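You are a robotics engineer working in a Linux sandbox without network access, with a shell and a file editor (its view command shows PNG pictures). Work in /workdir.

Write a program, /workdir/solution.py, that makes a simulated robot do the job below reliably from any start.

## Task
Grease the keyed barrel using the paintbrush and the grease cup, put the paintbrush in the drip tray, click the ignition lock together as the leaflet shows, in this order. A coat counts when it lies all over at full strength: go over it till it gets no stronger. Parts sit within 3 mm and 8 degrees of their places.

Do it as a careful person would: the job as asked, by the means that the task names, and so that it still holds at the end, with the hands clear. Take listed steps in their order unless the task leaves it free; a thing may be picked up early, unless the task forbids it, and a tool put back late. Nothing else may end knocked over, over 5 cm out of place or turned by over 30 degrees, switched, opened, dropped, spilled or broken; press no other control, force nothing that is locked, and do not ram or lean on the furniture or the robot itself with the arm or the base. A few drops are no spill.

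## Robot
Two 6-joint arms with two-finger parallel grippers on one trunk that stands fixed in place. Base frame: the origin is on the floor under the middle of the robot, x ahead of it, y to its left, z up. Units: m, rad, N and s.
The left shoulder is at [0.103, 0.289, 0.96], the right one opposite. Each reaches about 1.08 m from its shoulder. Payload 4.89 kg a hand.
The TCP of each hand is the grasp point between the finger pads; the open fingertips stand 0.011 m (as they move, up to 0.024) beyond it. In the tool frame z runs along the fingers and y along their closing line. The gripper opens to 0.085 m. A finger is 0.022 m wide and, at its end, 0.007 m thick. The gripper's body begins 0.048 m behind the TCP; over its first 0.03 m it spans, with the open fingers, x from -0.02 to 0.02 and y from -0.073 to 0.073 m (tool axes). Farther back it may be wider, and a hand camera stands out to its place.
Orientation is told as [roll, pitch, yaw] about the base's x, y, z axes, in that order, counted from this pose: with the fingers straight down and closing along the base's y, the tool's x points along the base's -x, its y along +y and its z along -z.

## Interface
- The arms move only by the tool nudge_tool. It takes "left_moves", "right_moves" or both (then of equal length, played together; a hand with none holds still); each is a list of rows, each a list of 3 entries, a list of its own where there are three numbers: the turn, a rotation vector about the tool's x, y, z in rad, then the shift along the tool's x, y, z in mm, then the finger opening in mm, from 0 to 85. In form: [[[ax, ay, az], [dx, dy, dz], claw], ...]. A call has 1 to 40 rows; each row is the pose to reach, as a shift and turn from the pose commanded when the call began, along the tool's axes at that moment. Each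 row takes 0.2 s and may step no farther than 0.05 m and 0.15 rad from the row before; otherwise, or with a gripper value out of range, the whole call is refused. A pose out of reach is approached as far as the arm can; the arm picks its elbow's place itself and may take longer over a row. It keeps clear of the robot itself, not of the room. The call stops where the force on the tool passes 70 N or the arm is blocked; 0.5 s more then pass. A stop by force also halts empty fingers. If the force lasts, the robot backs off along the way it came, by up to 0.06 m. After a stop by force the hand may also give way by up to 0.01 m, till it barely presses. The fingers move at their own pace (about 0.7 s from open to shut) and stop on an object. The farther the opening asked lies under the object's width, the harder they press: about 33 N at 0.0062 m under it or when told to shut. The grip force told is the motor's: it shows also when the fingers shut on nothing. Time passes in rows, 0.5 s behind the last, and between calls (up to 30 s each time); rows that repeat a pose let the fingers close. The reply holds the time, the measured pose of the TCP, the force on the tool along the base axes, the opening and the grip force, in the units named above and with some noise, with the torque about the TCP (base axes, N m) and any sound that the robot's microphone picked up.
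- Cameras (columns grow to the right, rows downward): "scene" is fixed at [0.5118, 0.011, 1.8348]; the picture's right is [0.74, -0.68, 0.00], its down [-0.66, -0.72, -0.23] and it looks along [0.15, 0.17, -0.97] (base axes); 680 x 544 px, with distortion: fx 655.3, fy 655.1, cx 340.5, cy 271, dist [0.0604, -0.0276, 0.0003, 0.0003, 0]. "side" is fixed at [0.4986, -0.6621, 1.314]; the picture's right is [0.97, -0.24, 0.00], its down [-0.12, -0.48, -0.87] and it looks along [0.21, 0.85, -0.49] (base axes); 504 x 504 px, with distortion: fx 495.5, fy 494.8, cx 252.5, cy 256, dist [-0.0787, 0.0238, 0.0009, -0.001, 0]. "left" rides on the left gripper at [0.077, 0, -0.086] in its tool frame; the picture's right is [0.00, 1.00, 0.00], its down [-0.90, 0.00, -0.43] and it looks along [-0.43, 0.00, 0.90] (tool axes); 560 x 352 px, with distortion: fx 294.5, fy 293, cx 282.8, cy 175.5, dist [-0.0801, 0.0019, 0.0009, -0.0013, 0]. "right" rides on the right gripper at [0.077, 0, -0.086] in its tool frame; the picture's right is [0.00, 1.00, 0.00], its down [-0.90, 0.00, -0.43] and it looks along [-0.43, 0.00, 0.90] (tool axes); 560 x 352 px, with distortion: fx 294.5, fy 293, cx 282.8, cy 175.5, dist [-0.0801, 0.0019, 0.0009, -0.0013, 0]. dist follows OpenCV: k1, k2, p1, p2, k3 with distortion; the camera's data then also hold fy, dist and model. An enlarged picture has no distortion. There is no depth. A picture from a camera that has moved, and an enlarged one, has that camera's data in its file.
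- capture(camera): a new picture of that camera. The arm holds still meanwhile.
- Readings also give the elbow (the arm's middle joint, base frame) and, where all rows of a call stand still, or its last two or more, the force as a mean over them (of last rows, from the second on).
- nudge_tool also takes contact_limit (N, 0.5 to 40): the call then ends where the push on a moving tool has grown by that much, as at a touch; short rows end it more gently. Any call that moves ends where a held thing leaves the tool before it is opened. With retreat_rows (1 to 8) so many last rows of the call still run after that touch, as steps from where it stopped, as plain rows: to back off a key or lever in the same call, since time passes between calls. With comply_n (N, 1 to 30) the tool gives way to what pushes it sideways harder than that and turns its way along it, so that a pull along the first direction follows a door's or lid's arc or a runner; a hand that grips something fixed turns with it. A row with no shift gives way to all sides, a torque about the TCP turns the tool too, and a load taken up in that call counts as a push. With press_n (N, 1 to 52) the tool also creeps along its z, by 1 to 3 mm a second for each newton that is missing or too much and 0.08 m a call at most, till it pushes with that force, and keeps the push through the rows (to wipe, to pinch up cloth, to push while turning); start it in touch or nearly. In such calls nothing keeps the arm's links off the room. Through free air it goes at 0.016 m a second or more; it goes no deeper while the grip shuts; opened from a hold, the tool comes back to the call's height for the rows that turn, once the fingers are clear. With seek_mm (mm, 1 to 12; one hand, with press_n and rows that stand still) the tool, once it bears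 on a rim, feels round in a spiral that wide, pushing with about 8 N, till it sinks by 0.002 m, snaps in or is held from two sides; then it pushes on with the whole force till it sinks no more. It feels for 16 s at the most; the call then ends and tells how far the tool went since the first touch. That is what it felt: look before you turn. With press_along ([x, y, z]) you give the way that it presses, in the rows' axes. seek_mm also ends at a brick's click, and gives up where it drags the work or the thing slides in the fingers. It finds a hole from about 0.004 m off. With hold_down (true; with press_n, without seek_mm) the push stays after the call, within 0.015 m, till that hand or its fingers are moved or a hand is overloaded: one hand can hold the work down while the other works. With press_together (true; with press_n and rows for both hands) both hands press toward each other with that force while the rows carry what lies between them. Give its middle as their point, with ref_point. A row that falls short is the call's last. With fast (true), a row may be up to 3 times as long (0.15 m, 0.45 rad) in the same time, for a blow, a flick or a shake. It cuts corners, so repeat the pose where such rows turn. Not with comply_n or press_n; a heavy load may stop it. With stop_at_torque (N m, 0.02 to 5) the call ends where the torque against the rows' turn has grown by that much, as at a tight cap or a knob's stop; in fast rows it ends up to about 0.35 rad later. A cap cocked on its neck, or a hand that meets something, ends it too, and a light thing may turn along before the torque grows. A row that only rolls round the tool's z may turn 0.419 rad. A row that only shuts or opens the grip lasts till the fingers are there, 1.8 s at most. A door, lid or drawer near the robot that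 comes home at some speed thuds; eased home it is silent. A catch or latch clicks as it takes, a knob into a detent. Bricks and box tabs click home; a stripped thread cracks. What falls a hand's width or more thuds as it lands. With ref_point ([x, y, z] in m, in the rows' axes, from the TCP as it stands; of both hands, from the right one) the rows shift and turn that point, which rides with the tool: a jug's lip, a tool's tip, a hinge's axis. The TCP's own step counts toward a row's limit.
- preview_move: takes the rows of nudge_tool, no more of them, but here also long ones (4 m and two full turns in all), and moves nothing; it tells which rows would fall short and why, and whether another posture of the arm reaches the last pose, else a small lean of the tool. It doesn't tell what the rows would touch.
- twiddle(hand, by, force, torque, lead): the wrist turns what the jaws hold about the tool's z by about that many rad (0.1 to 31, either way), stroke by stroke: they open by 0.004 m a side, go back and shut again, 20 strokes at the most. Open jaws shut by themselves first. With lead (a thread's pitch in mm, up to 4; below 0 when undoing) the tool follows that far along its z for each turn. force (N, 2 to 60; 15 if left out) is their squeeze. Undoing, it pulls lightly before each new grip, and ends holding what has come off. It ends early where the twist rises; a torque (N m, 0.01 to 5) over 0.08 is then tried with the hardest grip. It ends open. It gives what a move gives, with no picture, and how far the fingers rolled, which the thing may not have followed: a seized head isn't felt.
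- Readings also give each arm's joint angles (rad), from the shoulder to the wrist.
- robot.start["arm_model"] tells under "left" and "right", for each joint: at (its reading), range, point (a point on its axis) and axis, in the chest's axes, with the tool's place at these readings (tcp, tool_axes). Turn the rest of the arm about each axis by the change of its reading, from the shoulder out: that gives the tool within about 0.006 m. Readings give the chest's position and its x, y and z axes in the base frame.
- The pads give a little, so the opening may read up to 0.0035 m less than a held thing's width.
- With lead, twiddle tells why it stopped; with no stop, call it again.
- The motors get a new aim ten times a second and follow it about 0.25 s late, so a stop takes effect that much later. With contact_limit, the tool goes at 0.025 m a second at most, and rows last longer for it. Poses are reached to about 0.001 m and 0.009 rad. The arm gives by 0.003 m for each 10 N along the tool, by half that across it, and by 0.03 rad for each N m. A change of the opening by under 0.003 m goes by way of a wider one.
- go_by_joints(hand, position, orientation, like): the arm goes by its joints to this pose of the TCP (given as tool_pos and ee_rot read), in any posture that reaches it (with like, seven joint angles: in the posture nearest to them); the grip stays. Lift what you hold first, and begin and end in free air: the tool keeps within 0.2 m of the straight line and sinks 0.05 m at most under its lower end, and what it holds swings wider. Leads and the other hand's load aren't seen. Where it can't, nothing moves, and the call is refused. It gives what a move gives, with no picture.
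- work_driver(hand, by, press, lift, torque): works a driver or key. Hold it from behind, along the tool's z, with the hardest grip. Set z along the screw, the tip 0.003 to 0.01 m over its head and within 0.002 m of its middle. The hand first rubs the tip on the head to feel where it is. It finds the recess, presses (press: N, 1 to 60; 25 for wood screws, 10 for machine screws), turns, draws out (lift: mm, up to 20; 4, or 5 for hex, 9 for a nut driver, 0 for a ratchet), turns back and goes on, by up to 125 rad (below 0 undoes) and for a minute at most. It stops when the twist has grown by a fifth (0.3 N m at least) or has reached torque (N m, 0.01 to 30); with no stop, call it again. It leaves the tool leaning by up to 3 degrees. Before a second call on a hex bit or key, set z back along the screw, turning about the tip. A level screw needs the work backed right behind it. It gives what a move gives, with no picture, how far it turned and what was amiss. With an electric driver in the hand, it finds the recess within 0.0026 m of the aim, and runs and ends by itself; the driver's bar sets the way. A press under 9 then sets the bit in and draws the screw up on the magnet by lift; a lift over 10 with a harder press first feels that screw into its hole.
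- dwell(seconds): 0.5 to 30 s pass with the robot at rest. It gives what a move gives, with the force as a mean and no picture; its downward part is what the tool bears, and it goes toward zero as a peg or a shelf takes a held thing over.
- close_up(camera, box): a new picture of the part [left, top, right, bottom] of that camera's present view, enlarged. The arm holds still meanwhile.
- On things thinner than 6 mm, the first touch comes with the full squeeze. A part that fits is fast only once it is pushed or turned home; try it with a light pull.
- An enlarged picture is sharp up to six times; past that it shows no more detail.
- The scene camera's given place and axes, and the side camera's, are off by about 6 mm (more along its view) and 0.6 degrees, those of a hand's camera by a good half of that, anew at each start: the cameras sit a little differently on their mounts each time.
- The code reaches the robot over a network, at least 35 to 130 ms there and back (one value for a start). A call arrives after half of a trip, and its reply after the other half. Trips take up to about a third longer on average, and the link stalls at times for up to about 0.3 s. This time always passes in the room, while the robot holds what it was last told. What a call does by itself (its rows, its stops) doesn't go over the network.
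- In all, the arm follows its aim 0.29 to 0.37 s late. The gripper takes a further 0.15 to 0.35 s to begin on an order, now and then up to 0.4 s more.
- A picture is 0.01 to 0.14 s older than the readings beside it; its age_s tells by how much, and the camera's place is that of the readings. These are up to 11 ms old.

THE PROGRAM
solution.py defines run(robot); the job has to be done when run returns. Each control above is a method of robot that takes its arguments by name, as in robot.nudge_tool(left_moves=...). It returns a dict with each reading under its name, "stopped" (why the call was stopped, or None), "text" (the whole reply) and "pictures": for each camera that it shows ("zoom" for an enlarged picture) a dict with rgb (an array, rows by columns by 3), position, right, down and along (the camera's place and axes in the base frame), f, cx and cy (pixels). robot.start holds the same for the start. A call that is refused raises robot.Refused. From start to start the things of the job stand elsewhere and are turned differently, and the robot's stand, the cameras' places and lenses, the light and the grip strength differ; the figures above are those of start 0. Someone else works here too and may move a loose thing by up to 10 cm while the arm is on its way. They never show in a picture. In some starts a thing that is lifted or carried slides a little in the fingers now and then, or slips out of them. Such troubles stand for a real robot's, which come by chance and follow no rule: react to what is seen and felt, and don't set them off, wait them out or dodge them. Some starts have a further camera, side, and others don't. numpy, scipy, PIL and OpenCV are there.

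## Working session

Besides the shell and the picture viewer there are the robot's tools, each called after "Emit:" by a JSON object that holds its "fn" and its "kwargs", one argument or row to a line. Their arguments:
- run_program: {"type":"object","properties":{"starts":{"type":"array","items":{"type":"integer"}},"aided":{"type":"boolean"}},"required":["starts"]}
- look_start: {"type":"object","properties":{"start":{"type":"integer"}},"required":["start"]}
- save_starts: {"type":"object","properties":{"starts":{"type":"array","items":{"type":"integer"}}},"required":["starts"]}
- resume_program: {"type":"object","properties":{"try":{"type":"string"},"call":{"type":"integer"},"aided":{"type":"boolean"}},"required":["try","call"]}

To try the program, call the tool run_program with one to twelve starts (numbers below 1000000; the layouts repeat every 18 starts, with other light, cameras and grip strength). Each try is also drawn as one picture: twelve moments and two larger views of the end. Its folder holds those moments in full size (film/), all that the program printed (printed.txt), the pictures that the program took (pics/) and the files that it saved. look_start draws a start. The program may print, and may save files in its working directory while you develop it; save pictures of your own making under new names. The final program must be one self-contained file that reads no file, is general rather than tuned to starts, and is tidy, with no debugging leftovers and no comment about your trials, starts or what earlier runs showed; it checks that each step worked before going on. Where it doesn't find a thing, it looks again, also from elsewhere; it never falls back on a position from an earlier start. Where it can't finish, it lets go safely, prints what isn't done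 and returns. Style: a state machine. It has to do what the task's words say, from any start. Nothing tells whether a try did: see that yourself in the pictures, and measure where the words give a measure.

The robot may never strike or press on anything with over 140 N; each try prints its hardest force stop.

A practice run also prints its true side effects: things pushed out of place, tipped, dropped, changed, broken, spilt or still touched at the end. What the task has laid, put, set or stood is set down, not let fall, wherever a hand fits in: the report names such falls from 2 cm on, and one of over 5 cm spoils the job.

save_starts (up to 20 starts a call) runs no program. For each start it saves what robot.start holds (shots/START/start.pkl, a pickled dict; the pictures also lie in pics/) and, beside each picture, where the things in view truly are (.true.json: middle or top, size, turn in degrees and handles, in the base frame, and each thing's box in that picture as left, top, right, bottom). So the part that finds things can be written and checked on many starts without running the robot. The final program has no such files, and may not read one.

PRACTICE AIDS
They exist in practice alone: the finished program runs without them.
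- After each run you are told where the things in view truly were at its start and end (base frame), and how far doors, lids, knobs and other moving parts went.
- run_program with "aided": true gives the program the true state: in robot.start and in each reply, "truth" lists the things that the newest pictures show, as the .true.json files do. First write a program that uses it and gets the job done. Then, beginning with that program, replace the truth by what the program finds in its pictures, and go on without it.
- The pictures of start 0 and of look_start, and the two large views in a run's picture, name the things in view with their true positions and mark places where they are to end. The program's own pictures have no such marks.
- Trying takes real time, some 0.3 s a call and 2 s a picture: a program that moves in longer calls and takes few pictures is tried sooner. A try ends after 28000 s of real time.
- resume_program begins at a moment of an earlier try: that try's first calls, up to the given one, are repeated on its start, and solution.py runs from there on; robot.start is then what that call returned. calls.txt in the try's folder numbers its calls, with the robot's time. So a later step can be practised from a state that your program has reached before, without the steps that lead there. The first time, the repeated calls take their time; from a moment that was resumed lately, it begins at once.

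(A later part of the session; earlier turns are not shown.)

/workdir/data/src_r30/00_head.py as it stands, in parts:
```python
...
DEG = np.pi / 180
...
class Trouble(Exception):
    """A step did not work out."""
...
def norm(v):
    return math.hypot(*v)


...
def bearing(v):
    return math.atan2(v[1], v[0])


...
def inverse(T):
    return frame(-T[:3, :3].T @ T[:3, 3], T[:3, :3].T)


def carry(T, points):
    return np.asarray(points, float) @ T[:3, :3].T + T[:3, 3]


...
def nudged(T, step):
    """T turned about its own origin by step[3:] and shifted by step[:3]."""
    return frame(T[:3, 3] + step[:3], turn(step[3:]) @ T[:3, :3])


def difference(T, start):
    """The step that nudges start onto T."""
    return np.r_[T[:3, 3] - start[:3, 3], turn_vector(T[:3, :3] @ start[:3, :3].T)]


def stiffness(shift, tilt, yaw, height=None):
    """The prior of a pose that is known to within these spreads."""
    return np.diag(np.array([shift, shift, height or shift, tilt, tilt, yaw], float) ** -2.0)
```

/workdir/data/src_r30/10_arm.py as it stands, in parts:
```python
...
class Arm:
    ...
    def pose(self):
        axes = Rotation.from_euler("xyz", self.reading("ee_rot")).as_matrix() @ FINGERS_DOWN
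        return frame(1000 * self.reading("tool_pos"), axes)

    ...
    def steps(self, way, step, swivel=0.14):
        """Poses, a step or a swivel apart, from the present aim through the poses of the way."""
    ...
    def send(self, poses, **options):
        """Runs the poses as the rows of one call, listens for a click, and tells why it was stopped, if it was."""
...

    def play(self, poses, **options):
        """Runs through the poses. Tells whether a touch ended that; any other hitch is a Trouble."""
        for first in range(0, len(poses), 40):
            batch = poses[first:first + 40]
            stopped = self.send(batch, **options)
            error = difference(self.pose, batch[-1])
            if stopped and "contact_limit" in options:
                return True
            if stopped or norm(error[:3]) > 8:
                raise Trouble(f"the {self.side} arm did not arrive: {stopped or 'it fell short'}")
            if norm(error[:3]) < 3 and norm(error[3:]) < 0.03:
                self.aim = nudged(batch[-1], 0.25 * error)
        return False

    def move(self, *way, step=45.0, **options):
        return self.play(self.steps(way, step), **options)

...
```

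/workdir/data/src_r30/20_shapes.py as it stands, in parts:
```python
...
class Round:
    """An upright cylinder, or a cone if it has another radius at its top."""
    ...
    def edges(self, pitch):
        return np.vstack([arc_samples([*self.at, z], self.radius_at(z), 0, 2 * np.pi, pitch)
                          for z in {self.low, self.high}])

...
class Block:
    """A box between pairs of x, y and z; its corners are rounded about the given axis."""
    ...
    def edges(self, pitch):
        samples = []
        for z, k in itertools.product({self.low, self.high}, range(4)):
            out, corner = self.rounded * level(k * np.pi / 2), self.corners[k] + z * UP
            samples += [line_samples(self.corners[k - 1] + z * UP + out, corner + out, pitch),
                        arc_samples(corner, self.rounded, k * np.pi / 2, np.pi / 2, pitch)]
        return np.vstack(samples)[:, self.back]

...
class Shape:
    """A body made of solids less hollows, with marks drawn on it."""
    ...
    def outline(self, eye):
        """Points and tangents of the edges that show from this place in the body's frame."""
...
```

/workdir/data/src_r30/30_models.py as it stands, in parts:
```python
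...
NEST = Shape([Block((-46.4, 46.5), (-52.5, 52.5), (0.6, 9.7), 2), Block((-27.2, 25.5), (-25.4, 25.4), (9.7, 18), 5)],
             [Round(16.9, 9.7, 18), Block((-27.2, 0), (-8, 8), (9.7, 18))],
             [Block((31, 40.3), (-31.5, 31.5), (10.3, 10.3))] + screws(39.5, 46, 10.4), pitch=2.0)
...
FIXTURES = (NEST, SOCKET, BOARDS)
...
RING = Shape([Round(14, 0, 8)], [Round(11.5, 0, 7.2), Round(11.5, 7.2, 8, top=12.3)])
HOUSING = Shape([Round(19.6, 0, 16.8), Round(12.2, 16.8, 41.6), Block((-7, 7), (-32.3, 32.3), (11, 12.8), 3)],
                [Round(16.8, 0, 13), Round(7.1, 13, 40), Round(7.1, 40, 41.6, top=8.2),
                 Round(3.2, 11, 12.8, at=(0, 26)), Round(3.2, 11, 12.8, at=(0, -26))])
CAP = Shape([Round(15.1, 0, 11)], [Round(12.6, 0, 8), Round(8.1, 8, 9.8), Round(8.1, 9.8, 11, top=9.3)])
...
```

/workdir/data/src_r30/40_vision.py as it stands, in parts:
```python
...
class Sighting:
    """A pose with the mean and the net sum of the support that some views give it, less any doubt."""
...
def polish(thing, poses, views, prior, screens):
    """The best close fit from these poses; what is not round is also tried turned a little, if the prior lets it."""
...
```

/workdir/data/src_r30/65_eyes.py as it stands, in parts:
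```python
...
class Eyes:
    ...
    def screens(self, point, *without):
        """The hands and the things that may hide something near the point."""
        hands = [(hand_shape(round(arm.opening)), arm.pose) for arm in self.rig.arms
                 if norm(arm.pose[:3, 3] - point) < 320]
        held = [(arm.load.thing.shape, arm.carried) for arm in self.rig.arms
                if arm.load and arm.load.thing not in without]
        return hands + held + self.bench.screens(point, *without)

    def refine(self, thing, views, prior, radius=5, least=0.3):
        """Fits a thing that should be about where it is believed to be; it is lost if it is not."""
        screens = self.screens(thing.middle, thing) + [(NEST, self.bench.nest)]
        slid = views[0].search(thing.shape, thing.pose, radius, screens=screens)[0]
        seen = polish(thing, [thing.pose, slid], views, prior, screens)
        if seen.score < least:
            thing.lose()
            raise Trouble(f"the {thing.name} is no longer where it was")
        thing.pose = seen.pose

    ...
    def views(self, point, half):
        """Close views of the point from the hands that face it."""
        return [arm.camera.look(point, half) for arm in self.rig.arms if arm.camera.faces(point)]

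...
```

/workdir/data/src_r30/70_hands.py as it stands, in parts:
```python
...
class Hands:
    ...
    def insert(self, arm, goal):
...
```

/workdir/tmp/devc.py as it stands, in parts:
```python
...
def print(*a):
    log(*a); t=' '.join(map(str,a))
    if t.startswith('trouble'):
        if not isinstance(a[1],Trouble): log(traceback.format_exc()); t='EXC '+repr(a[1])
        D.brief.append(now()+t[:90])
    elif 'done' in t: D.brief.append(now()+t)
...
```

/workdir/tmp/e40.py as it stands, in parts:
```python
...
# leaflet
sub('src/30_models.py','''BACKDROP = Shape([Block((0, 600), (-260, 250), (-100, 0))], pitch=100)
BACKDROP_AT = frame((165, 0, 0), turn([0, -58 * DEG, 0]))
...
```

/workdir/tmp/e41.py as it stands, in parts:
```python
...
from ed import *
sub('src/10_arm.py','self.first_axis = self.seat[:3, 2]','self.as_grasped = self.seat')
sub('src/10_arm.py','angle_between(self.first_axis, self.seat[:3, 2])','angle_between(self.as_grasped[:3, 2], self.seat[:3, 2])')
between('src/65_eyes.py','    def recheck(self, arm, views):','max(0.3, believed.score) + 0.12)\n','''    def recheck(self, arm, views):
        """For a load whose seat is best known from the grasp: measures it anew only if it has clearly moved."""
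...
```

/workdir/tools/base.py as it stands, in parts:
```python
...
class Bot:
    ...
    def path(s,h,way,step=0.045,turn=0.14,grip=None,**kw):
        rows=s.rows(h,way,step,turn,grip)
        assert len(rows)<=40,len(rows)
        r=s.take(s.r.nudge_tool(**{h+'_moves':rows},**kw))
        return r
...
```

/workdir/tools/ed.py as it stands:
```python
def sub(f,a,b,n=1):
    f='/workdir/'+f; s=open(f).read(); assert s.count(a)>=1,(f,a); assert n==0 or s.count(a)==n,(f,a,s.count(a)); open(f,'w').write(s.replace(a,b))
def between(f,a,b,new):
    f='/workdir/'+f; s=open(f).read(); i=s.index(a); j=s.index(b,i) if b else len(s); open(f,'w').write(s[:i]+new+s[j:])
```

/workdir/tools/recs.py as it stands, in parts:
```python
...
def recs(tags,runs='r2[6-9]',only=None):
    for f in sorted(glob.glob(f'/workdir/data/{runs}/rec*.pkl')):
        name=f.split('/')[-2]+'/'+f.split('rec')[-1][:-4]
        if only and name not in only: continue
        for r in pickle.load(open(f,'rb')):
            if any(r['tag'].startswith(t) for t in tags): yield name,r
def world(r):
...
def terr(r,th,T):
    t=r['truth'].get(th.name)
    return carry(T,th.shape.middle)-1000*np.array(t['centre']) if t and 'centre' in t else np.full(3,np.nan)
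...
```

```bash
cd /workdir; cat tools/dev.py tools/chaos.py tools/recs.py tools/ed.py; cat tmp/t56.py
```

```text
# ======== dev layer
import re,time as _t,traceback,pickle,builtins
np.set_printoptions(precision=1,suppress=True,linewidth=200)
class D: truth={}; handled={}; rec=[]; job=None; n=0; t0=_t.process_time(); f=open('log.txt','w'); brief=[]
def now(): return f"{D.job.rig.readings['time']:6.1f} #{D.n:<4d}" if D.job else ''
def log(*a): builtins.print(now(),*a,file=D.f,flush=True)
def print(*a):
    log(*a); t=' '.join(map(str,a))
    if t.startswith('trouble'):
        if not isinstance(a[1],Trouble): log(traceback.format_exc()); t='EXC '+repr(a[1])
        D.brief.append(now()+t[:90])
    elif 'done' in t: D.brief.append(now()+t)
_call=Rig.call
def call(s,name,**kw):
    if s.readings['time']>globals().get('LIMIT',2300): raise KeyboardInterrupt
    r=_call(s,name,**kw); D.n+=1
    for t in r.get('truth') or []:
        o=D.truth.get(t['name']); D.truth[t['name']]=t; k=lambda t:1000*np.array(t.get('centre') or t['top'])
        if o and norm((k(o)-k(t))[:2])>3 and not any(a.load and a.load.thing.name==t['name'] for a in s.arms) and D.n-D.handled.get(t['name'],-99)>8: log('    MOVED',t['name'],k(o),k(t),o.get('yaw'),t.get('yaw'),t.get('tilt'))
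    D.handled.update({a.load.thing.name:D.n for a in s.arms if a.load})
    extra=[l for l in r['text'].split('\n') if l and not re.match(r'(left_|right_|chest|time|truth|picture|left joints|right joints)',l)]
    if name!='close_up' and (r['stopped'] or extra): log('    ~',[e[:110] for e in extra])
    return r
Rig.call=call
def rel(p): return p-D.job.bench.nest[:3,3]
def pd(T): return f"{rel(T[:3,3])} t{tilt_of(T)/DEG:.0f} y{bearing(T[:3,0])/DEG:.0f}"
def err(th,T):
    t=D.truth.get(th.name)
    if not t or 'centre' not in t: return ''
    return f"| err{carry(T,th.shape.middle)-1000*np.array(t['centre'])} Tt{t.get('tilt')} Ty{t.get('yaw')}"
def snap(tag,views,items,**more):
    D.rec.append(dict(n=D.n,tag=tag,pose=items[0][1],truth=dict(D.truth),nest=D.job.bench.nest,arms=[(a.pose,a.opening) for a in D.job.rig.arms],known={t.name:t.pose for t in D.job.bench.things},**more,
        views=[dict(jpg=cv2.imencode('.jpg',v.rgb.astype(np.uint8),[1,95])[1],pose=v.pose,f=v.f,cx=v.centre[0],cy=v.centre[1],distance=v.distance) for v in views]))
    ims=[]
    for v in views:
        im=cv2.resize(v.rgb.astype(np.uint8),None,fx=1.25,fy=1.25,interpolation=cv2.INTER_CUBIC)
        for (sh,T,sc),col in zip(items,((255,0,0),(0,255,0),(0,255,255))):
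            for u in (v.project(v.edges(sh,T,sc)[0])+.5)*1.25-.5: cv2.circle(im,(int(u[0]*8),int(u[1]*8)),7,col,-1,cv2.LINE_AA,3)
        ims.append(cv2.resize(im,(700,438)))
    cv2.imwrite(f'v{D.n:04d}_{tag}.jpg',np.hstack(ims)[...,::-1],[1,80])
def hook(cls,name,after=None,before=None):
    f=getattr(cls,name); static=isinstance(cls.__dict__[name],staticmethod)
    def g(*a,**k):
        if before: before(*a,**k)
        r=f(*a,**k)
        if after: after(r,*a,**k)
        return r
    setattr(cls,name,staticmethod(g) if static else g)
_S=Sighting.__init__
def S(s,shape,pose,views,screens,doubt=0.0): _S(s,shape,pose,views,screens,doubt); s.a=(shape,views,screens)
Sighting.__init__=S
_polish=polish
def polish(*a): D.seen=_polish(*a); D.seens=(getattr(D,'seens',[])+[D.seen])[-2:]; return D.seen
def a_inspect(r,s,th,g): log('  inspect',th.name,pd(r.pose),f's{r.score:.2f} raw{D.seen.score:.2f} guess{rel(carry(g,th.shape.middle))}',err(th,r.pose)); snap('ins_'+th.name[-4:].strip(),r.a[1],[(th.shape,r.pose,r.a[2])],guess=g)
hook(Eyes,'inspect',a_inspect)
_refine=Eyes.refine
def refine(s,th,views,*a,**k):
    p=th.pose
    try: _refine(s,th,views,*a,**k)
    finally:
        b=D.seen; d=difference(b.pose,p)
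        log('  refine',th.name,pd(b.pose),f's{b.score:.2f} d{d[:3]}{d[3:]/DEG}',err(th,b.pose)); snap('ref_'+th.name[-4:].strip(),views,[(th.shape,b.pose,b.a[2])],guess=p)
Eyes.refine=refine
_weigh=Eyes.weigh_up
def weigh(s,arm,views,*a,**k):
    p=arm.load.seat; th=arm.load.thing; g=arm.carried
    if not views: log('  weigh: no views'); return False
    try: return _weigh(s,arm,views,*a,**k)
    finally:
        b=min(D.seens,key=lambda x:np.abs(x.pose-arm.carried).sum()); d=difference(inverse(arm.pose)@b.pose,p)
        log('  weigh',th.name,pd(b.pose),f's{b.score:.2f} v{len(views)} tool d{d[:3]}{d[3:]/DEG}',err(th,b.pose)); snap('wei_'+th.name[-4:].strip(),views,[(th.shape,b.pose,b.a[2])],guess=g,side=arm.side)
Eyes.weigh_up=weigh
hook(Eyes,'calibrate',lambda r,s,arm:log('  cal',arm.side,r[:3,3],f'{bearing(r[:3,0])/DEG:.2f}',(r[:3,3]-1000*np.array(D.truth['paintbrush']['centre'])-[124.95,76.9,-25]) if 'paintbrush' in D.truth else ''))
def b_grip(s,th,p):
    h=inverse(th.pose)@p.grasp; log('  grip',th.name,p.arm.side,f'c{p.cost:.1f} w{p.grip.width} a{angle_between(h[:3,2],-UP)/DEG:.0f} z{carry(h,[0,0,tip_length(p.grip.width)])[2]:.0f} lean{angle_between(p.grasp[:3,2],-UP)/DEG:.0f} goal',pd(p.goal))
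hook(Hands,'grip',lambda r,s,th,p:log(f'  gripped w={p.arm.opening:.1f} f={float(p.arm.reading("gripper_force")):.0f}'),b_grip)
def foot(arm): return f"{pd(arm.carried) if arm.load else rel(arm.pose[:3,3])} F{arm.reading('ft_force')}"
hook(Arm,'feel',lambda r,arm,goal,*a,**k:log('   feel',arm.side,'touched' if r else 'free',foot(arm),'left',goal[:3,3]-arm.pose[:3,3]) if r or arm.load else None)
hook(Arm,'press',lambda r,arm,way,f,*a,**k:log('   press',f,k,foot(arm)))
hook(Hands,'line_up',lambda r,s,arm,goal,lift:log('   lined up',pd(arm.carried),'goal',pd(goal)))
_search=View.search
def search(s,shape,pose,radius,*a,**k):
    r=_search(s,shape,pose,radius,*a,**k)
    if radius==3 and 'likeness' in k: D.scores.append(round(r[1],2))
    return r
View.search=search
D.scores=[]
def a_survey(r,s):
    if D.scores: log('  scores',D.scores)
    D.scores=[]
hook(Eyes,'survey',a_survey)
def a_over(v,s):
    cv2.imwrite(f'v{D.n:04d}_over.jpg',v.rgb.astype(np.uint8)[...,::-1],[1,92]); D.rec.append(dict(n=D.n,tag='over',truth=dict(D.truth),nest=s.bench.nest,known={t.name:t.pose for t in s.bench.things},views=[dict(jpg=cv2.imencode('.jpg',v.rgb.astype(np.uint8),[1,95])[1],pose=v.pose,f=v.f,cx=v.centre[0],cy=v.centre[1],distance=v.distance)]))
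hook(Eyes,'overview',a_over)
_look=Camera.look
def look(s,*a): D.view=_look(s,*a); return D.view
Camera.look=look
def a_strength(r,s,side): log('  strength',side,np.round(100*r).astype(int).T.tolist()); snap(f'coat{side}',[D.view],[(Shape([Block((6.6,6.7),(-2.8,2.8),(7.6,26.2),0.01,axis=0)]),s.holder.carried@frame(R=spin(side*np.pi/2+WAFERS)),())],barrel=s.holder.carried)
hook(Painter,'strength',a_strength)
hook(Arm,'ease',lambda r,arm:log('   eased',foot(arm)))
hook(Hands,'withdraw',None,lambda s,arm,w:log('   let go',arm.side,f'w={arm.opening:.1f}'))
hook(Painter,'choose_spot',lambda r,s:log('  spot',rel(s.spot)))
hook(Pilot,'make_way',None,lambda s,arm:log('   make way',arm.side) if arm.load else None)
def run(robot):
    D.truth={t['name']:t for t in robot.start.get('truth') or []}
    job=D.job=Job(robot); job.MOST_TROUBLES=globals().get('TROUBLES',12)
    try:
        if 'setup' in globals(): setup(job)
        job.run()
    except KeyboardInterrupt: D.brief.append('TIME LIMIT')
    except Exception: log(traceback.format_exc()); D.brief.append('CRASH')
    pickle.dump(D.rec,open('rec.pkl','wb'))
    builtins.print('\n'.join(D.brief),f'cpu {_t.process_time()-D.t0:.0f}s calls {D.n}')

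TROUBLES=20; LIMIT=1900
def setup(job):
    import os
    seed=int(abs(job.rig.left.pose[:3,3].sum()*1000+job.rig.scene.lens['f']*100))%100000
    rng=np.random.default_rng(seed); log('seed',seed,os.getcwd())
    job.greased=True
    names=[t.name for t in (job.bench.brush,*job.bench.parts)]
    drop=set(rng.choice(names,3,replace=False)); skip=set(rng.choice(names[4:],1))
    log('chaos drop',drop,'skip',skip)
    _hover=Hands.hover
    def hover(s,arm,goal):
        th=arm.load.thing
        if th.name in drop:
            drop.discard(th.name)
            way=s.pilot.route(arm,shifted(goal@inverse(arm.load.seat),40*UP))
            way=way[:max(2,int(len(way)*rng.uniform(.2,.8)))]
            o=s.rig.other(arm)
            if min(arm.room(p,o) for p in way)<25: s.pilot.make_way(o)
            arm.move(*way)
            if th is not s.bench.brush:
                for _ in range(20):
                    T=shifted(arm.aim,25*UP)@frame(R=turn([0,rng.uniform(-1,1),0]))
                    if arm.reaches(T) and s.pilot.clearance(arm,[T])>8 and -T[2,2]>.5: arm.move(T); break
            log('CHAOS drop',th.name,pd(arm.carried))
            arm.jaw=arm.load.grip.span+6; arm.send([arm.aim]*4); arm.jaw=0; arm.send([arm.aim]*5); arm.send([arm.aim]*3)
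            log('CHAOS no drop')
        return _hover(s,arm,goal)
    Hands.hover=hover
    _push=Hands.push_home
    def push(s,arm,goal,hand):
        if arm.load.thing.name in skip:
            skip.clear(); arm.feel(shifted(hand,-3*UP),2,step=1.0); log('CHAOS skip press',arm.clicked); return True
        return _push(s,arm,goal,hand)
    Hands.push_home=push
import sys,pickle,glob,time,types
for _f in sorted(glob.glob('/workdir/src/*.py')): exec(compile(open(_f).read(),_f,'exec'))
np.set_printoptions(precision=1,suppress=True,linewidth=200)
def views(r): return [View(dict(rgb=cv2.imdecode(v['jpg'],1),f=v['f'],cx=v['cx'],cy=v['cy']),v['pose'],v['distance']) for v in r['views']]
def recs(tags,runs='r2[6-9]',only=None):
    for f in sorted(glob.glob(f'/workdir/data/{runs}/rec*.pkl')):
        name=f.split('/')[-2]+'/'+f.split('rec')[-1][:-4]
        if only and name not in only: continue
        for r in pickle.load(open(f,'rb')):
            if any(r['tag'].startswith(t) for t in tags): yield name,r
def world(r):
    b=Bench(); b.nest=r['nest']
    for t in b.things: t.pose=r['known'][t.name]
    for p in b.parts:
        if b.seated(p): b.fitted.append(p)
        else: break
    arms=[types.SimpleNamespace(pose=p,opening=o,load=None) for p,o in r.get('arms',[])]
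    th=next((t for t in b.things if t.name[-4:].strip()==r['tag'][4:]),None)
    return b,Eyes(types.SimpleNamespace(arms=arms),b,None),th
def terr(r,th,T):
    t=r['truth'].get(th.name)
    return carry(T,th.shape.middle)-1000*np.array(t['centre']) if t and 'centre' in t else np.full(3,np.nan)
def draw(vs,items,path):
    ims=[]
    for v in vs:
        im=cv2.resize(v.rgb.astype(np.uint8),None,fx=1.25,fy=1.25,interpolation=cv2.INTER_CUBIC)
        for (sh,T,sc),col in zip(items,((255,0,0),(0,255,0),(0,255,255))):
            for u in (v.project(v.edges(sh,T,sc)[0])+.5)*1.25-.5: cv2.circle(im,(int(u[0]*8),int(u[1]*8)),7,col,-1,cv2.LINE_AA,3)
        ims.append(cv2.resize(im,(700,438)))
    im=np.hstack(ims)[...,::-1]
    if path: cv2.imwrite(path,im)
    return im
def sub(f,a,b,n=1):
    f='/workdir/'+f; s=open(f).read(); assert s.count(a)>=1,(f,a); assert n==0 or s.count(a)==n,(f,a,s.count(a)); open(f,'w').write(s.replace(a,b))
def between(f,a,b,new):
    f='/workdir/'+f; s=open(f).read(); i=s.index(a); j=s.index(b,i) if b else len(s); open(f,'w').write(s[:i]+new+s[j:])
exec(open('/workdir/tools/recs.py').read())
# re-identify recorded inspections
tags=sys.argv[1].split(','); only=sys.argv[2:] or None
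for name,r in recs(tags,runs='r2[7-9]',only=only):
    b,E,th=world(r); vs=views(r); g=r['guess']; th.pose=None; t0=time.time()
    sc=b.screens(carry(g,th.shape.middle),th)
    bare=r['nest']; 
    bt=np.array([4.6,-0.16,-0.1])
    _n=norm
    s=E.identify(th,g,vs,sc,bt); raw=Sighting(th.shape,s.pose,vs,sc).score
    t=r['truth'].get(th.name,{})
    print(name,r['n'],th.name[-5:],f"old {terr(r,th,r['pose'])} t{tilt_of(r['pose'])/DEG:.0f} y{bearing(r['pose'][:3,0])/DEG:.0f} s{Sighting(th.shape,r['pose'],vs,sc).score:.2f} | new {terr(r,th,s.pose)} t{tilt_of(s.pose)/DEG:.0f} y{bearing(s.pose[:3,0])/DEG:.0f} s{raw:.2f} | Tt{t.get('tilt')} Ty{t.get('yaw')} {time.time()-t0:.0f}s",flush=True)
```

```bash
cd /workdir; ls data/r30; grep -n -B4 -A4 "fell short" data/r30/log*.txt | cut -c1-220 | head -120
```

```text
log1.txt
log10.txt
log12.txt
log13.txt
log17.txt
log2.txt
log3.txt
log4.txt
log51.txt
log6.txt
log7.txt
log9.txt
rec1.pkl
rec10.pkl
rec12.pkl
rec13.pkl
rec17.pkl
rec2.pkl
rec3.pkl
rec4.pkl
rec51.pkl
rec6.pkl
rec7.pkl
rec9.pkl
data/r30/log13.txt-190- 976.7 #433     eased [124.3 -59.3  82.2] F[0.5 1.2 0. ]
data/r30/log13.txt-191- 976.7 #433    977 s  SURVEY
data/r30/log13.txt-192- 999.7 #445    inspect face cap [ 123.7 -107.2   19.1] t87 y84 s0.43 raw0.43 guess[ 108.6 -116.5   17.6] | err[ 187.1 -222.7   -2. ] Tt90 Ty124.0
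data/r30/log13.txt-193-1010.5 #449    inspect face cap [121.3 -37.9  20.6] t86 y86 s0.41 raw0.41 guess[108.3 -46.7  17.8] | err[ 184.7 -153.2   -0.5] Tt90 Ty124.0
data/r30/log13.txt:194:1018.2 #450  trouble: the left arm did not arrive: it fell short
data/r30/log13.txt-195-1018.2 #450   1018 s  RECOVER
data/r30/log13.txt-196-1019.6 #451     eased [178.6 130.6 112.6] F[ 0.5  0.1 -0.7]
data/r30/log13.txt-197-1020.9 #452     eased [ 88.3 -44.8 123. ] F[-1.1  0.4 -0.1]
data/r30/log13.txt-198-1020.9 #452   1021 s  SURVEY
--
data/r30/log9.txt-16- 176.4 #66     inspect face cap [-46.5 252.8   4.6] t17 y-157 s0.76 raw0.76 guess[-44.3 260.3   5.4] | err[0.4 0.4 0.8] Tt17 Ty29.0
data/r30/log9.txt-17- 193.6 #70     inspect keyed barrel [ 66.7 189.9   8.4] t0 y-166 s0.66 raw0.66 guess[ 65.3 187.8  37.3] | err[-0.4 -0.  -0.3] Tt0 Ty-76.0
data/r30/log9.txt-18- 193.6 #70     194 s  TAKE_BRUSH
data/r30/log9.txt-19- 193.6 #70     grip paintbrush right c2.9 w8.0 a90 z88 lean0 goal [ 105.  -219.8    9.4] t90 y-180
data/r30/log9.txt:20: 205.3 #71   trouble: the right arm did not arrive: it fell short
data/r30/log9.txt-21- 205.3 #71     205 s  RECOVER
data/r30/log9.txt-22- 206.6 #72      eased [ 51.  179.4 140.7] F[ 0.7  0.7 -0.2]
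data/r30/log9.txt-23- 208.0 #73      eased [-123.1  -42.8   83.5] F[0.  0.8 0.8]
data/r30/log9.txt-24- 208.0 #73     208 s  SURVEY
--
data/r30/log9.txt-78- 446.4 #193    446 s  FIT_PART
data/r30/log9.txt-79- 446.4 #193    grip contact rotor left c3.2 w22 a0 z13 lean25 goal [ 0.  0. 24.] t0 y-93
data/r30/log9.txt-80- 460.7 #195    refine contact rotor [-26.2  59.8   4.6] t25 y-147 s0.62 d[-0.7 -0.4  0. ][-0.   0.  -0.5] | err[ 0.4  2.4 -1.3] Tt44 Ty-8.0
data/r30/log9.txt-81- 468.1 #200      MOVED contact rotor [788.  44. 754.] [795.  45. 755.] -8.0 -28.0 37
data/r30/log9.txt:82: 468.1 #200  trouble: the left arm did not arrive: it fell short
data/r30/log9.txt-83- 468.1 #200    468 s  RECOVER
data/r30/log9.txt-84- 469.0 #201      MOVED contact rotor [795.  45. 755.] [806.  43. 754.] -28.0 -23.0 53
data/r30/log9.txt-85- 469.0 #201      ~ ['stopped in row 2 (left hand): the held thing left the tool; the commanded pose is now the measured one']
data/r30/log9.txt-86- 469.0 #201     eased [-31.9  75.1  36.8] F[ 1.3 -0.2  0. ]
--
data/r30/log9.txt-179- 855.2 #391    grip keyed barrel left c0.1 w6.4 a0 z41 lean0 goal [ 0.  0. 39.] t0 y-180
data/r30/log9.txt-180- 864.2 #393    refine keyed barrel [ 66.5 189.7   8.4] t0 y-166 s0.63 d[-0.2 -0.1  0. ][ 0.1  0.1 -0.2] | err[-0.6 -0.2 -0.3] Tt0 Ty-76.0
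data/r30/log9.txt-181- 872.6 #399    gripped w=6.1 f=30
data/r30/log9.txt-182- 878.6 #402     feel left free [-2.2 -2.7 82. ] t0 y-180 F[-0.4 -0.8 -0.6] left [2.2 2.8 1. ]
data/r30/log9.txt:183: 883.9 #403  trouble: the right arm did not arrive: it fell short
data/r30/log9.txt-184- 883.9 #403    884 s  RECOVER
data/r30/log9.txt-185- 885.2 #404     eased [-2.1 -2.6 82. ] t0 y-180 F[-0.6  0.2  0.3]
data/r30/log9.txt-186- 886.6 #405     eased [ -43.7 -161.6  205.8] F[-0.8 -0.1 -0.2]
data/r30/log9.txt-187- 894.0 #407     feel left free [-36.  116.2  16.4] t0 y45 F[-0.3  0.1  0.4] left [ 1.1 -1.2 -0.4]
```

```bash
cd /workdir; ls runs/030_start9 | head -5; grep -n "" runs/030_start9/calls.txt | sed -n '68,74p;196,202p;400,406p' | cut -c1-260; grep -h "trouble" data/r2[5-9]/log*.txt | sed 's/.*trouble: //' | sort | uniq -c | sort -rn
```

```text
calls.txt
film
film.png
log.txt
pics
68:68 189.2 s close_up
69:69 193.6 s nudge_tool
70:70 193.6 s close_up
71:71 205.3 s nudge_tool
72:72 206.6 s nudge_tool
73:73 208.0 s nudge_tool
74:74 212.9 s nudge_tool
196:196 461.9 s nudge_tool
197:197 464.9 s nudge_tool
198:198 465.8 s nudge_tool
199:199 466.7 s nudge_tool
200:200 468.1 s nudge_tool
201:201 469.0 s nudge_tool
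202:202 470.3 s nudge_tool
400:400 874.2 s nudge_tool
401:401 877.0 s nudge_tool
402:402 878.6 s nudge_tool
403:403 883.9 s nudge_tool
404:404 885.2 s nudge_tool
405:405 886.6 s nudge_tool
406:406 892.7 s nudge_tool
     41 the keyed barrel slipped out of the left hand
     20 there is no room to put down the paintbrush
     16 the keyed barrel cannot be taken where it lies
     13 the paintbrush cannot be taken where it lies
     13 the detent ring cannot be taken where it lies
     12 the ignition housing cannot be taken where it lies
      9 the right hand finds no place to look from
      4 the left hand did not get hold of the keyed barrel
      3 the ignition housing is no longer where it was
      2 the right hand did not get hold of the paintbrush
      2 the right arm did not arrive: it fell short
      1 the switch base slipped out of the left hand
      1 the switch base does not go into its place
      1 the right arm did not arrive: stopped in row 7 (right hand): the arm was blocked (forearm on something outside); the commanded pose is now the measured one
      1 the paintbrush is not seen in the right hand
      1 the paintbrush has moved
      1 the left hand did not get hold of the switch base
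      1 the left arm did not arrive: it fell short
      1 the keyed barrel is not to be found
      1 the keyed barrel is not seen in the left hand
      1 the ignition housing slipped out of the left hand
      1 the detent ring slipped out of the left hand
      1 the detent ring is no longer where it was
      1 the contact rotor is no longer where it was
      1 the barrel has swung in the fingers
```

```bash
cd /workdir; export OMP_NUM_THREADS=1; cat > tmp/e1.py <<'EOF'
import sys; sys.path.insert(0,'/workdir/tools')
from ed import *
between('src/10_arm.py','    def play(self','    def move(self','''    def astray(self, T):
        """How far the hand is from a pose, with a hundredth of a radian counted as a millimetre."""
        error = difference(self.pose, T)
        return max(norm(error[:3]), 100 * norm(error[3:]))

    def play(self, poses, **options):
        """Runs through the poses. Tells whether a touch ended that; any other hitch is a Trouble."""
        for first in range(0, len(poses), 40):
            batch = poses[first:first + 40]
            stopped, goal = self.send(batch, **options), batch[-1]
            if not stopped and self.astray(goal) > 3:
                stopped = self.send([self.aim]) or self.send(self.steps([goal], 25.0), **options)
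            if stopped and "contact_limit" in options:
                return True
            if stopped or self.astray(goal) > 8:
                raise Trouble(f"the {self.side} arm did not arrive: {stopped or 'it fell short'}")
            if self.astray(goal) < 3:
                self.aim = nudged(goal, 0.25 * difference(self.pose, goal))
        return False

''')
sub('src/30_models.py','Block((-7, 7), (-32.3, 32.3), (11, 12.8), 3)]','Block((-7, 7), (-32.4, 32.4), (7.8, 12.8), 3.8)]')
sub('src/30_models.py','Round(3.2, 11, 12.8, at=(0, 26)), Round(3.2, 11, 12.8, at=(0, -26))','Round(3.2, 7.8, 12.8, at=(0, 26)), Round(3.2, 7.8, 12.8, at=(0, -26))')
sub('src/65_eyes.py','screens = self.screens(thing.middle, thing) + [(NEST, self.bench.nest)]','screens = self.screens(thing.middle, thing) + [(shape, self.bench.nest) for shape in FIXTURES]')
EOF
python3 tmp/e1.py; cat > tmp/t70.py <<'EOF'
exec(open('/workdir/tools/recs.py').read())
# old vs new housing model, on recorded poses (polish only)
OLD = Shape([Round(19.6, 0, 16.8), Round(12.2, 16.8, 41.6), Block((-7, 7), (-32.3, 32.3), (11, 12.8), 3)],
                [Round(16.8, 0, 13), Round(7.1, 13, 40), Round(7.1, 40, 41.6, top=8.2),
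                 Round(3.2, 11, 12.8, at=(0, 26)), Round(3.2, 11, 12.8, at=(0, -26))])
import copy
out={}
for name,r in recs(['ins_sing','wei_sing','ref_sing'],runs='r29'):
    b,E,th=world(r); vs=views(r); g=r['pose']; sc=E.screens(carry(g,th.shape.middle),th)
    row=[]
    for sh in (OLD,HOUSING):
        t=copy.copy(th); t.shape=sh
        s=polish(t,[g],vs,stiffness(2,.05,.08,2),sc); e=terr(r,t,s.pose)
        ty=r['truth'].get(th.name,{}).get('yaw') or 0
        row+= [s.score,*e,(bearing(s.pose[:3,0])/DEG-ty)%180-90]
    out.setdefault(r['tag'],[]).append(row)
np.set_printoptions(precision=2)
for k,v in out.items():
    v=np.array(v); print(k,len(v)); print(' mean',np.nanmean(v,0)); print(' std ',np.nanstd(v,0)); print(' min ',np.nanmin(v,0))
EOF
time python3 tmp/t70.py
```

```text
ins_sing 29
 mean [  0.57 -29.51 -37.83  -1.59   6.68   0.56 -29.54 -37.78  -1.56   2.2 ]
 std  [ 0.13 65.99 87.06 11.91 28.13  0.14 65.93 87.04 11.82 25.45]
 min  [   0.23 -216.55 -361.03  -62.92  -54.26    0.22 -216.59 -360.9   -62.53  -55.8 ]
ref_sing 41
 mean [ 0.54 -1.89 -3.89  0.32  0.25  0.53 -1.91 -3.92  0.3   0.35]
 std  [ 0.13 10.39 24.59  0.49  1.44  0.13 10.35 24.62  0.47  1.64]
 min  [  -0.    -67.54 -159.42   -0.89   -0.85    0.01  -67.31 -159.63   -0.78   -0.68]
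wei_sing 10
 mean [ 0.55  0.03  0.29  0.54  0.32  0.58 -0.01  0.23  0.59  0.28]
 std  [0.04 0.42 0.44 0.74 0.34 0.03 0.44 0.47 0.73 0.18]
 min  [ 0.46 -0.72 -0.76 -0.48 -0.11  0.49 -0.77 -0.88 -0.36 -0.02]
real	1m39.538s
user	1m38.861s
sys	0m0.420s
```

```bash
cd /workdir; grep -n "cap" data/r30/log6.txt | tail -12 | cut -c1-200; ls runs/030_start6/*ref_cap* | head; ls runs/030_start6/ | grep -c jpg
```

```text
291:1539.6 #565    grip face cap left c4.5 w30.2 a115 z4 lean47 goal [-50.9 174.7  23. ] t90 y-90
292:1562.3 #567    refine face cap [-84.1  -2.7  15.2] t162 y-0 s0.37 d[ 7.1  6.8 -0.1][ 0.   0.1 -0.3] | err[ 7.1  7.4 -0.5] Tt162 Ty-78.0
293:1562.3 #567  trouble: the face cap is no longer where it was
298:1583.0 #580    inspect face cap [-91.3  -9.5  15.1] t162 y-0 s0.73 raw0.73 guess[-89.5 -10.9  13.5] | err[-0.1  0.5 -0.6] Tt162 Ty-78.0
301:1583.0 #580    grip face cap left c4.6 w30.2 a125 z4 lean37 goal [-50.9 174.7  23. ] t90 y-55
302:1609.8 #582    refine face cap [-81.   -9.9  15.1] t162 y-0 s0.43 d[10.3 -0.5  0. ][ 0.  -0.  -0.1] | err[10.2  0.1 -0.6] Tt162 Ty-78.0
303:1609.8 #582  trouble: the face cap is no longer where it was
308:1630.8 #595    inspect face cap [-91.3  -9.3  15.3] t162 y-0 s0.74 raw0.74 guess[-89.5 -10.9  13.5] | err[-0.1  0.8 -0.5] Tt162 Ty-78.0
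311:1630.8 #595    grip face cap left c4.5 w30.2 a115 z4 lean47 goal [-50.9 174.7  23. ] t90 y-90
312:1654.9 #597    refine face cap [-84.1  -2.5  15.2] t162 y-0 s0.35 d[ 7.1  6.8 -0.1][ 0.  -0.1 -0. ] | err[ 7.1  7.5 -0.5] Tt162 Ty-78.0
313:1654.9 #597  trouble: the face cap is no longer where it was
317:1662.9 #600  not done: fitting the face cap; fitting the keyed barrel
runs/030_start6/v0331_ref_cap.jpg
runs/030_start6/v0357_ref_cap.jpg
runs/030_start6/v0372_ref_cap.jpg
runs/030_start6/v0387_ref_cap.jpg
runs/030_start6/v0402_ref_cap.jpg
runs/030_start6/v0417_ref_cap.jpg
runs/030_start6/v0432_ref_cap.jpg
runs/030_start6/v0447_ref_cap.jpg
runs/030_start6/v0462_ref_cap.jpg
runs/030_start6/v0477_ref_cap.jpg
106
```

```bash
cd /workdir; export OMP_NUM_THREADS=1; cat > tmp/t71.py <<'EOF'
exec(open('/workdir/tools/recs.py').read())
rows=[]
for name,r in recs(['ref_'],runs='r[23][09]'):
    if len(r['views'])!=1: continue
    b,E,th=world(r); vs=views(r); g=r['guess']; th.pose=g
    sc=E.screens(th.middle,th)+[(s,b.nest) for s in FIXTURES]
    n0=len(vs[0].edges(th.shape,g)[0]); n1=len(vs[0].edges(th.shape,g,sc)[0])
    allp=len(th.shape.outline(carry(inverse(g),vs[0].eye))[0])
    s=Sighting(th.shape,r['pose'],vs,sc).score; s0=Sighting(th.shape,g,vs,sc).score
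    rows.append((n1/allp,name,r['n'],th.name,n0/allp,s,s0,terr(r,th,g),terr(r,th,r['pose'])))
rows.sort(key=lambda x:x[0])
for x in rows[:45]: print(f'{x[0]:.2f}',*x[1:4],f'{x[4]:.2f} s{x[5]:.2f} s0{x[6]:.2f}',x[7],x[8])
print(len(rows))
EOF
time python3 tmp/t71.py
```

```text
0.50 r29/39 214 contact rotor 1.00 s0.74 s00.72 [ 0.1  0.6 -0.4] [-0.3  0.6 -0.4]
0.52 r30/3 169 contact rotor 1.00 s0.70 s00.67 [0.1 0.2 0.5] [0.  0.5 0.5]
0.54 r30/6 537 face cap 1.00 s0.59 s00.52 [-0.2  0.9 -0.5] [ 1.4 -5.6 -0.5]
0.55 r30/6 417 face cap 1.00 s0.44 s00.40 [ 0.   0.9 -0.4] [ 7.5  7.8 -0.4]
0.55 r30/6 567 face cap 1.00 s0.48 s00.44 [-0.   0.6 -0.5] [ 7.1  7.4 -0.5]
0.56 r30/6 372 face cap 1.00 s0.58 s00.43 [-0.1  0.8 -0.1] [ 7.1 -0.1 -0.1]
0.56 r30/6 597 face cap 1.00 s0.47 s00.38 [-0.1  0.8 -0.5] [ 7.1  7.5 -0.5]
0.57 r30/6 357 face cap 1.00 s0.47 s00.36 [-0.2  0.8 -0.4] [ 6.9  6.8 -0.5]
0.57 r30/6 507 face cap 1.00 s0.44 s00.42 [-0.   0.8 -0.3] [10.4 -1.  -0.3]
0.59 r30/12 438 ignition housing 1.00 s0.01 s0-0.04 [   7.9 -310.3    4.8] [ -16.5 -303.9    4.8]
0.65 r30/6 552 face cap 1.00 s0.49 s00.29 [ 0.1  0.8 -0.9] [10.7 -2.  -0.9]
0.66 r29/42 203 paintbrush 0.66 s0.61 s00.61 [ 0.1  3.4 -0.8] [ 0.3  2.9 -0.2]
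0.67 r29/42 74 paintbrush 0.67 s0.64 s00.64 [-0.  -0.8  0.7] [ 0.2 -1.9  1. ]
0.67 r29/43 187 paintbrush 0.67 s0.65 s00.65 [-0.1  1.1 -0.4] [0.1 0.7 0.1]
0.67 r30/6 402 face cap 1.00 s0.47 s00.43 [ 0.   0.8 -0.6] [ 9.2 -0.7 -0.6]
0.67 r29/42 129 paintbrush 0.67 s0.61 s00.61 [ 0.1  4.4 -0.8] [ 0.2  3.8 -0.2]
0.68 r29/40 72 paintbrush 0.68 s0.65 s00.64 [ 0.  -0.7  0.7] [-0.4 -1.3  1.2]
0.68 r29/47 119 paintbrush 0.68 s0.63 s00.61 [-0.3 -0.8  0.4] [ 0.4 -1.8  0.9]
0.69 r30/6 447 face cap 1.00 s0.46 s00.40 [ 0.1  0.8 -0.7] [ 9.2 -0.6 -0.7]
0.69 r29/46 72 paintbrush 0.69 s0.68 s00.65 [ 0.2 -1.1 -0.3] [-0.2 -1.8  0.2]
0.69 r29/39 72 paintbrush 0.69 s0.64 s00.64 [-0.5  0.2  1.7] [-0.3 -0.2  2.3]
0.69 r29/52 128 paintbrush 0.69 s0.66 s00.66 [-0.7  2.9 -0.6] [-0.2  1.5 -0.3]
0.69 r30/6 387 face cap 1.00 s0.43 s00.41 [ 0.1  0.7 -0.7] [ 8.7  0.1 -0.8]
0.69 r29/52 225 paintbrush 0.69 s0.66 s00.65 [-0.7  4.9 -0.6] [-0.   4.3 -0. ]
0.69 r29/52 282 paintbrush 0.69 s0.66 s00.66 [-0.7  4.9 -0.6] [-0.4  4.8  0.1]
0.70 r29/52 74 paintbrush 0.70 s0.67 s00.65 [ 0.3 -1.   0.4] [-0.2 -1.9  0.8]
0.70 r29/52 329 paintbrush 0.70 s0.66 s00.66 [-0.7  6.9 -0.6] [-0.3  6.3 -0.1]
0.70 r30/6 462 face cap 1.00 s0.45 s00.40 [-0.   0.6 -0.6] [ 8.4 -0.2 -0.6]
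0.70 r30/6 477 face cap 1.00 s0.52 s00.40 [ 0.   0.8 -0.7] [13.3  0.2 -0.7]
0.70 r30/6 492 face cap 1.00 s0.47 s00.41 [ 0.   0.7 -0.7] [12.9  0.5 -0.7]
0.70 r30/6 582 face cap 1.00 s0.48 s00.40 [-0.1  0.5 -0.6] [10.2  0.1 -0.6]
0.71 r30/6 522 face cap 1.00 s0.48 s00.37 [ 0.1  0.9 -0.3] [ 9.7 -0.3 -0.3]
0.71 r30/6 432 face cap 1.00 s0.49 s00.40 [-0.   0.8 -0.5] [13.   0.2 -0.4]
0.72 r29/43 71 paintbrush 0.72 s0.67 s00.66 [-0.1 -1.2  1.7] [ 0.2 -1.9  2.3]
0.72 r29/36 73 paintbrush 0.74 s0.72 s00.69 [-0.2  0.2  0.1] [ 0.2 -0.3  0.6]
0.73 r30/1 65 paintbrush 0.73 s0.70 s00.67 [ 0.1 -1.1 -0.8] [-0.6 -1.8 -0.3]
0.73 r29/45 72 paintbrush 0.73 s0.66 s00.61 [ 0.3 -0.6  0.7] [-0.5 -1.7  1. ]
0.74 r30/6 65 paintbrush 0.74 s0.70 s00.69 [ 0.2 -1.  -0.1] [ 0.3 -1.6  0.2]
0.74 r29/37 72 paintbrush 0.74 s0.64 s00.64 [-0.2 -0.9  0.1] [-0.1 -2.2  0.4]
0.74 r30/2 63 paintbrush 0.74 s0.70 s00.69 [-0.3 -0.8  2.6] [ 0.  -2.2  2.9]
0.74 r30/2 84 paintbrush 0.74 s0.79 s00.77 [-0.9 -0.6  1. ] [-0.5 -2.1  0.9]
0.75 r30/9 83 paintbrush 0.75 s0.72 s00.71 [-0.1 -0.7  0.6] [ 0.2 -1.8  0.8]
0.75 r30/51 93 paintbrush 0.75 s0.81 s00.81 [-1.  -0.9 -0.3] [-0.8 -0.4 -0.6]
0.76 r29/38 70 paintbrush 0.76 s0.69 s00.68 [-0.1 -0.8  1.1] [-0.4 -1.4  1.8]
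0.76 r29/51 95 paintbrush 0.76 s0.67 s00.66 [ 0.2 -0.6 -0.7] [ 0.3 -0.7 -0. ]
283
real	0m14.407s
user	0m13.602s
sys	0m0.747s
```

View /workdir/runs/030_start6/v0357_ref_cap.jpg

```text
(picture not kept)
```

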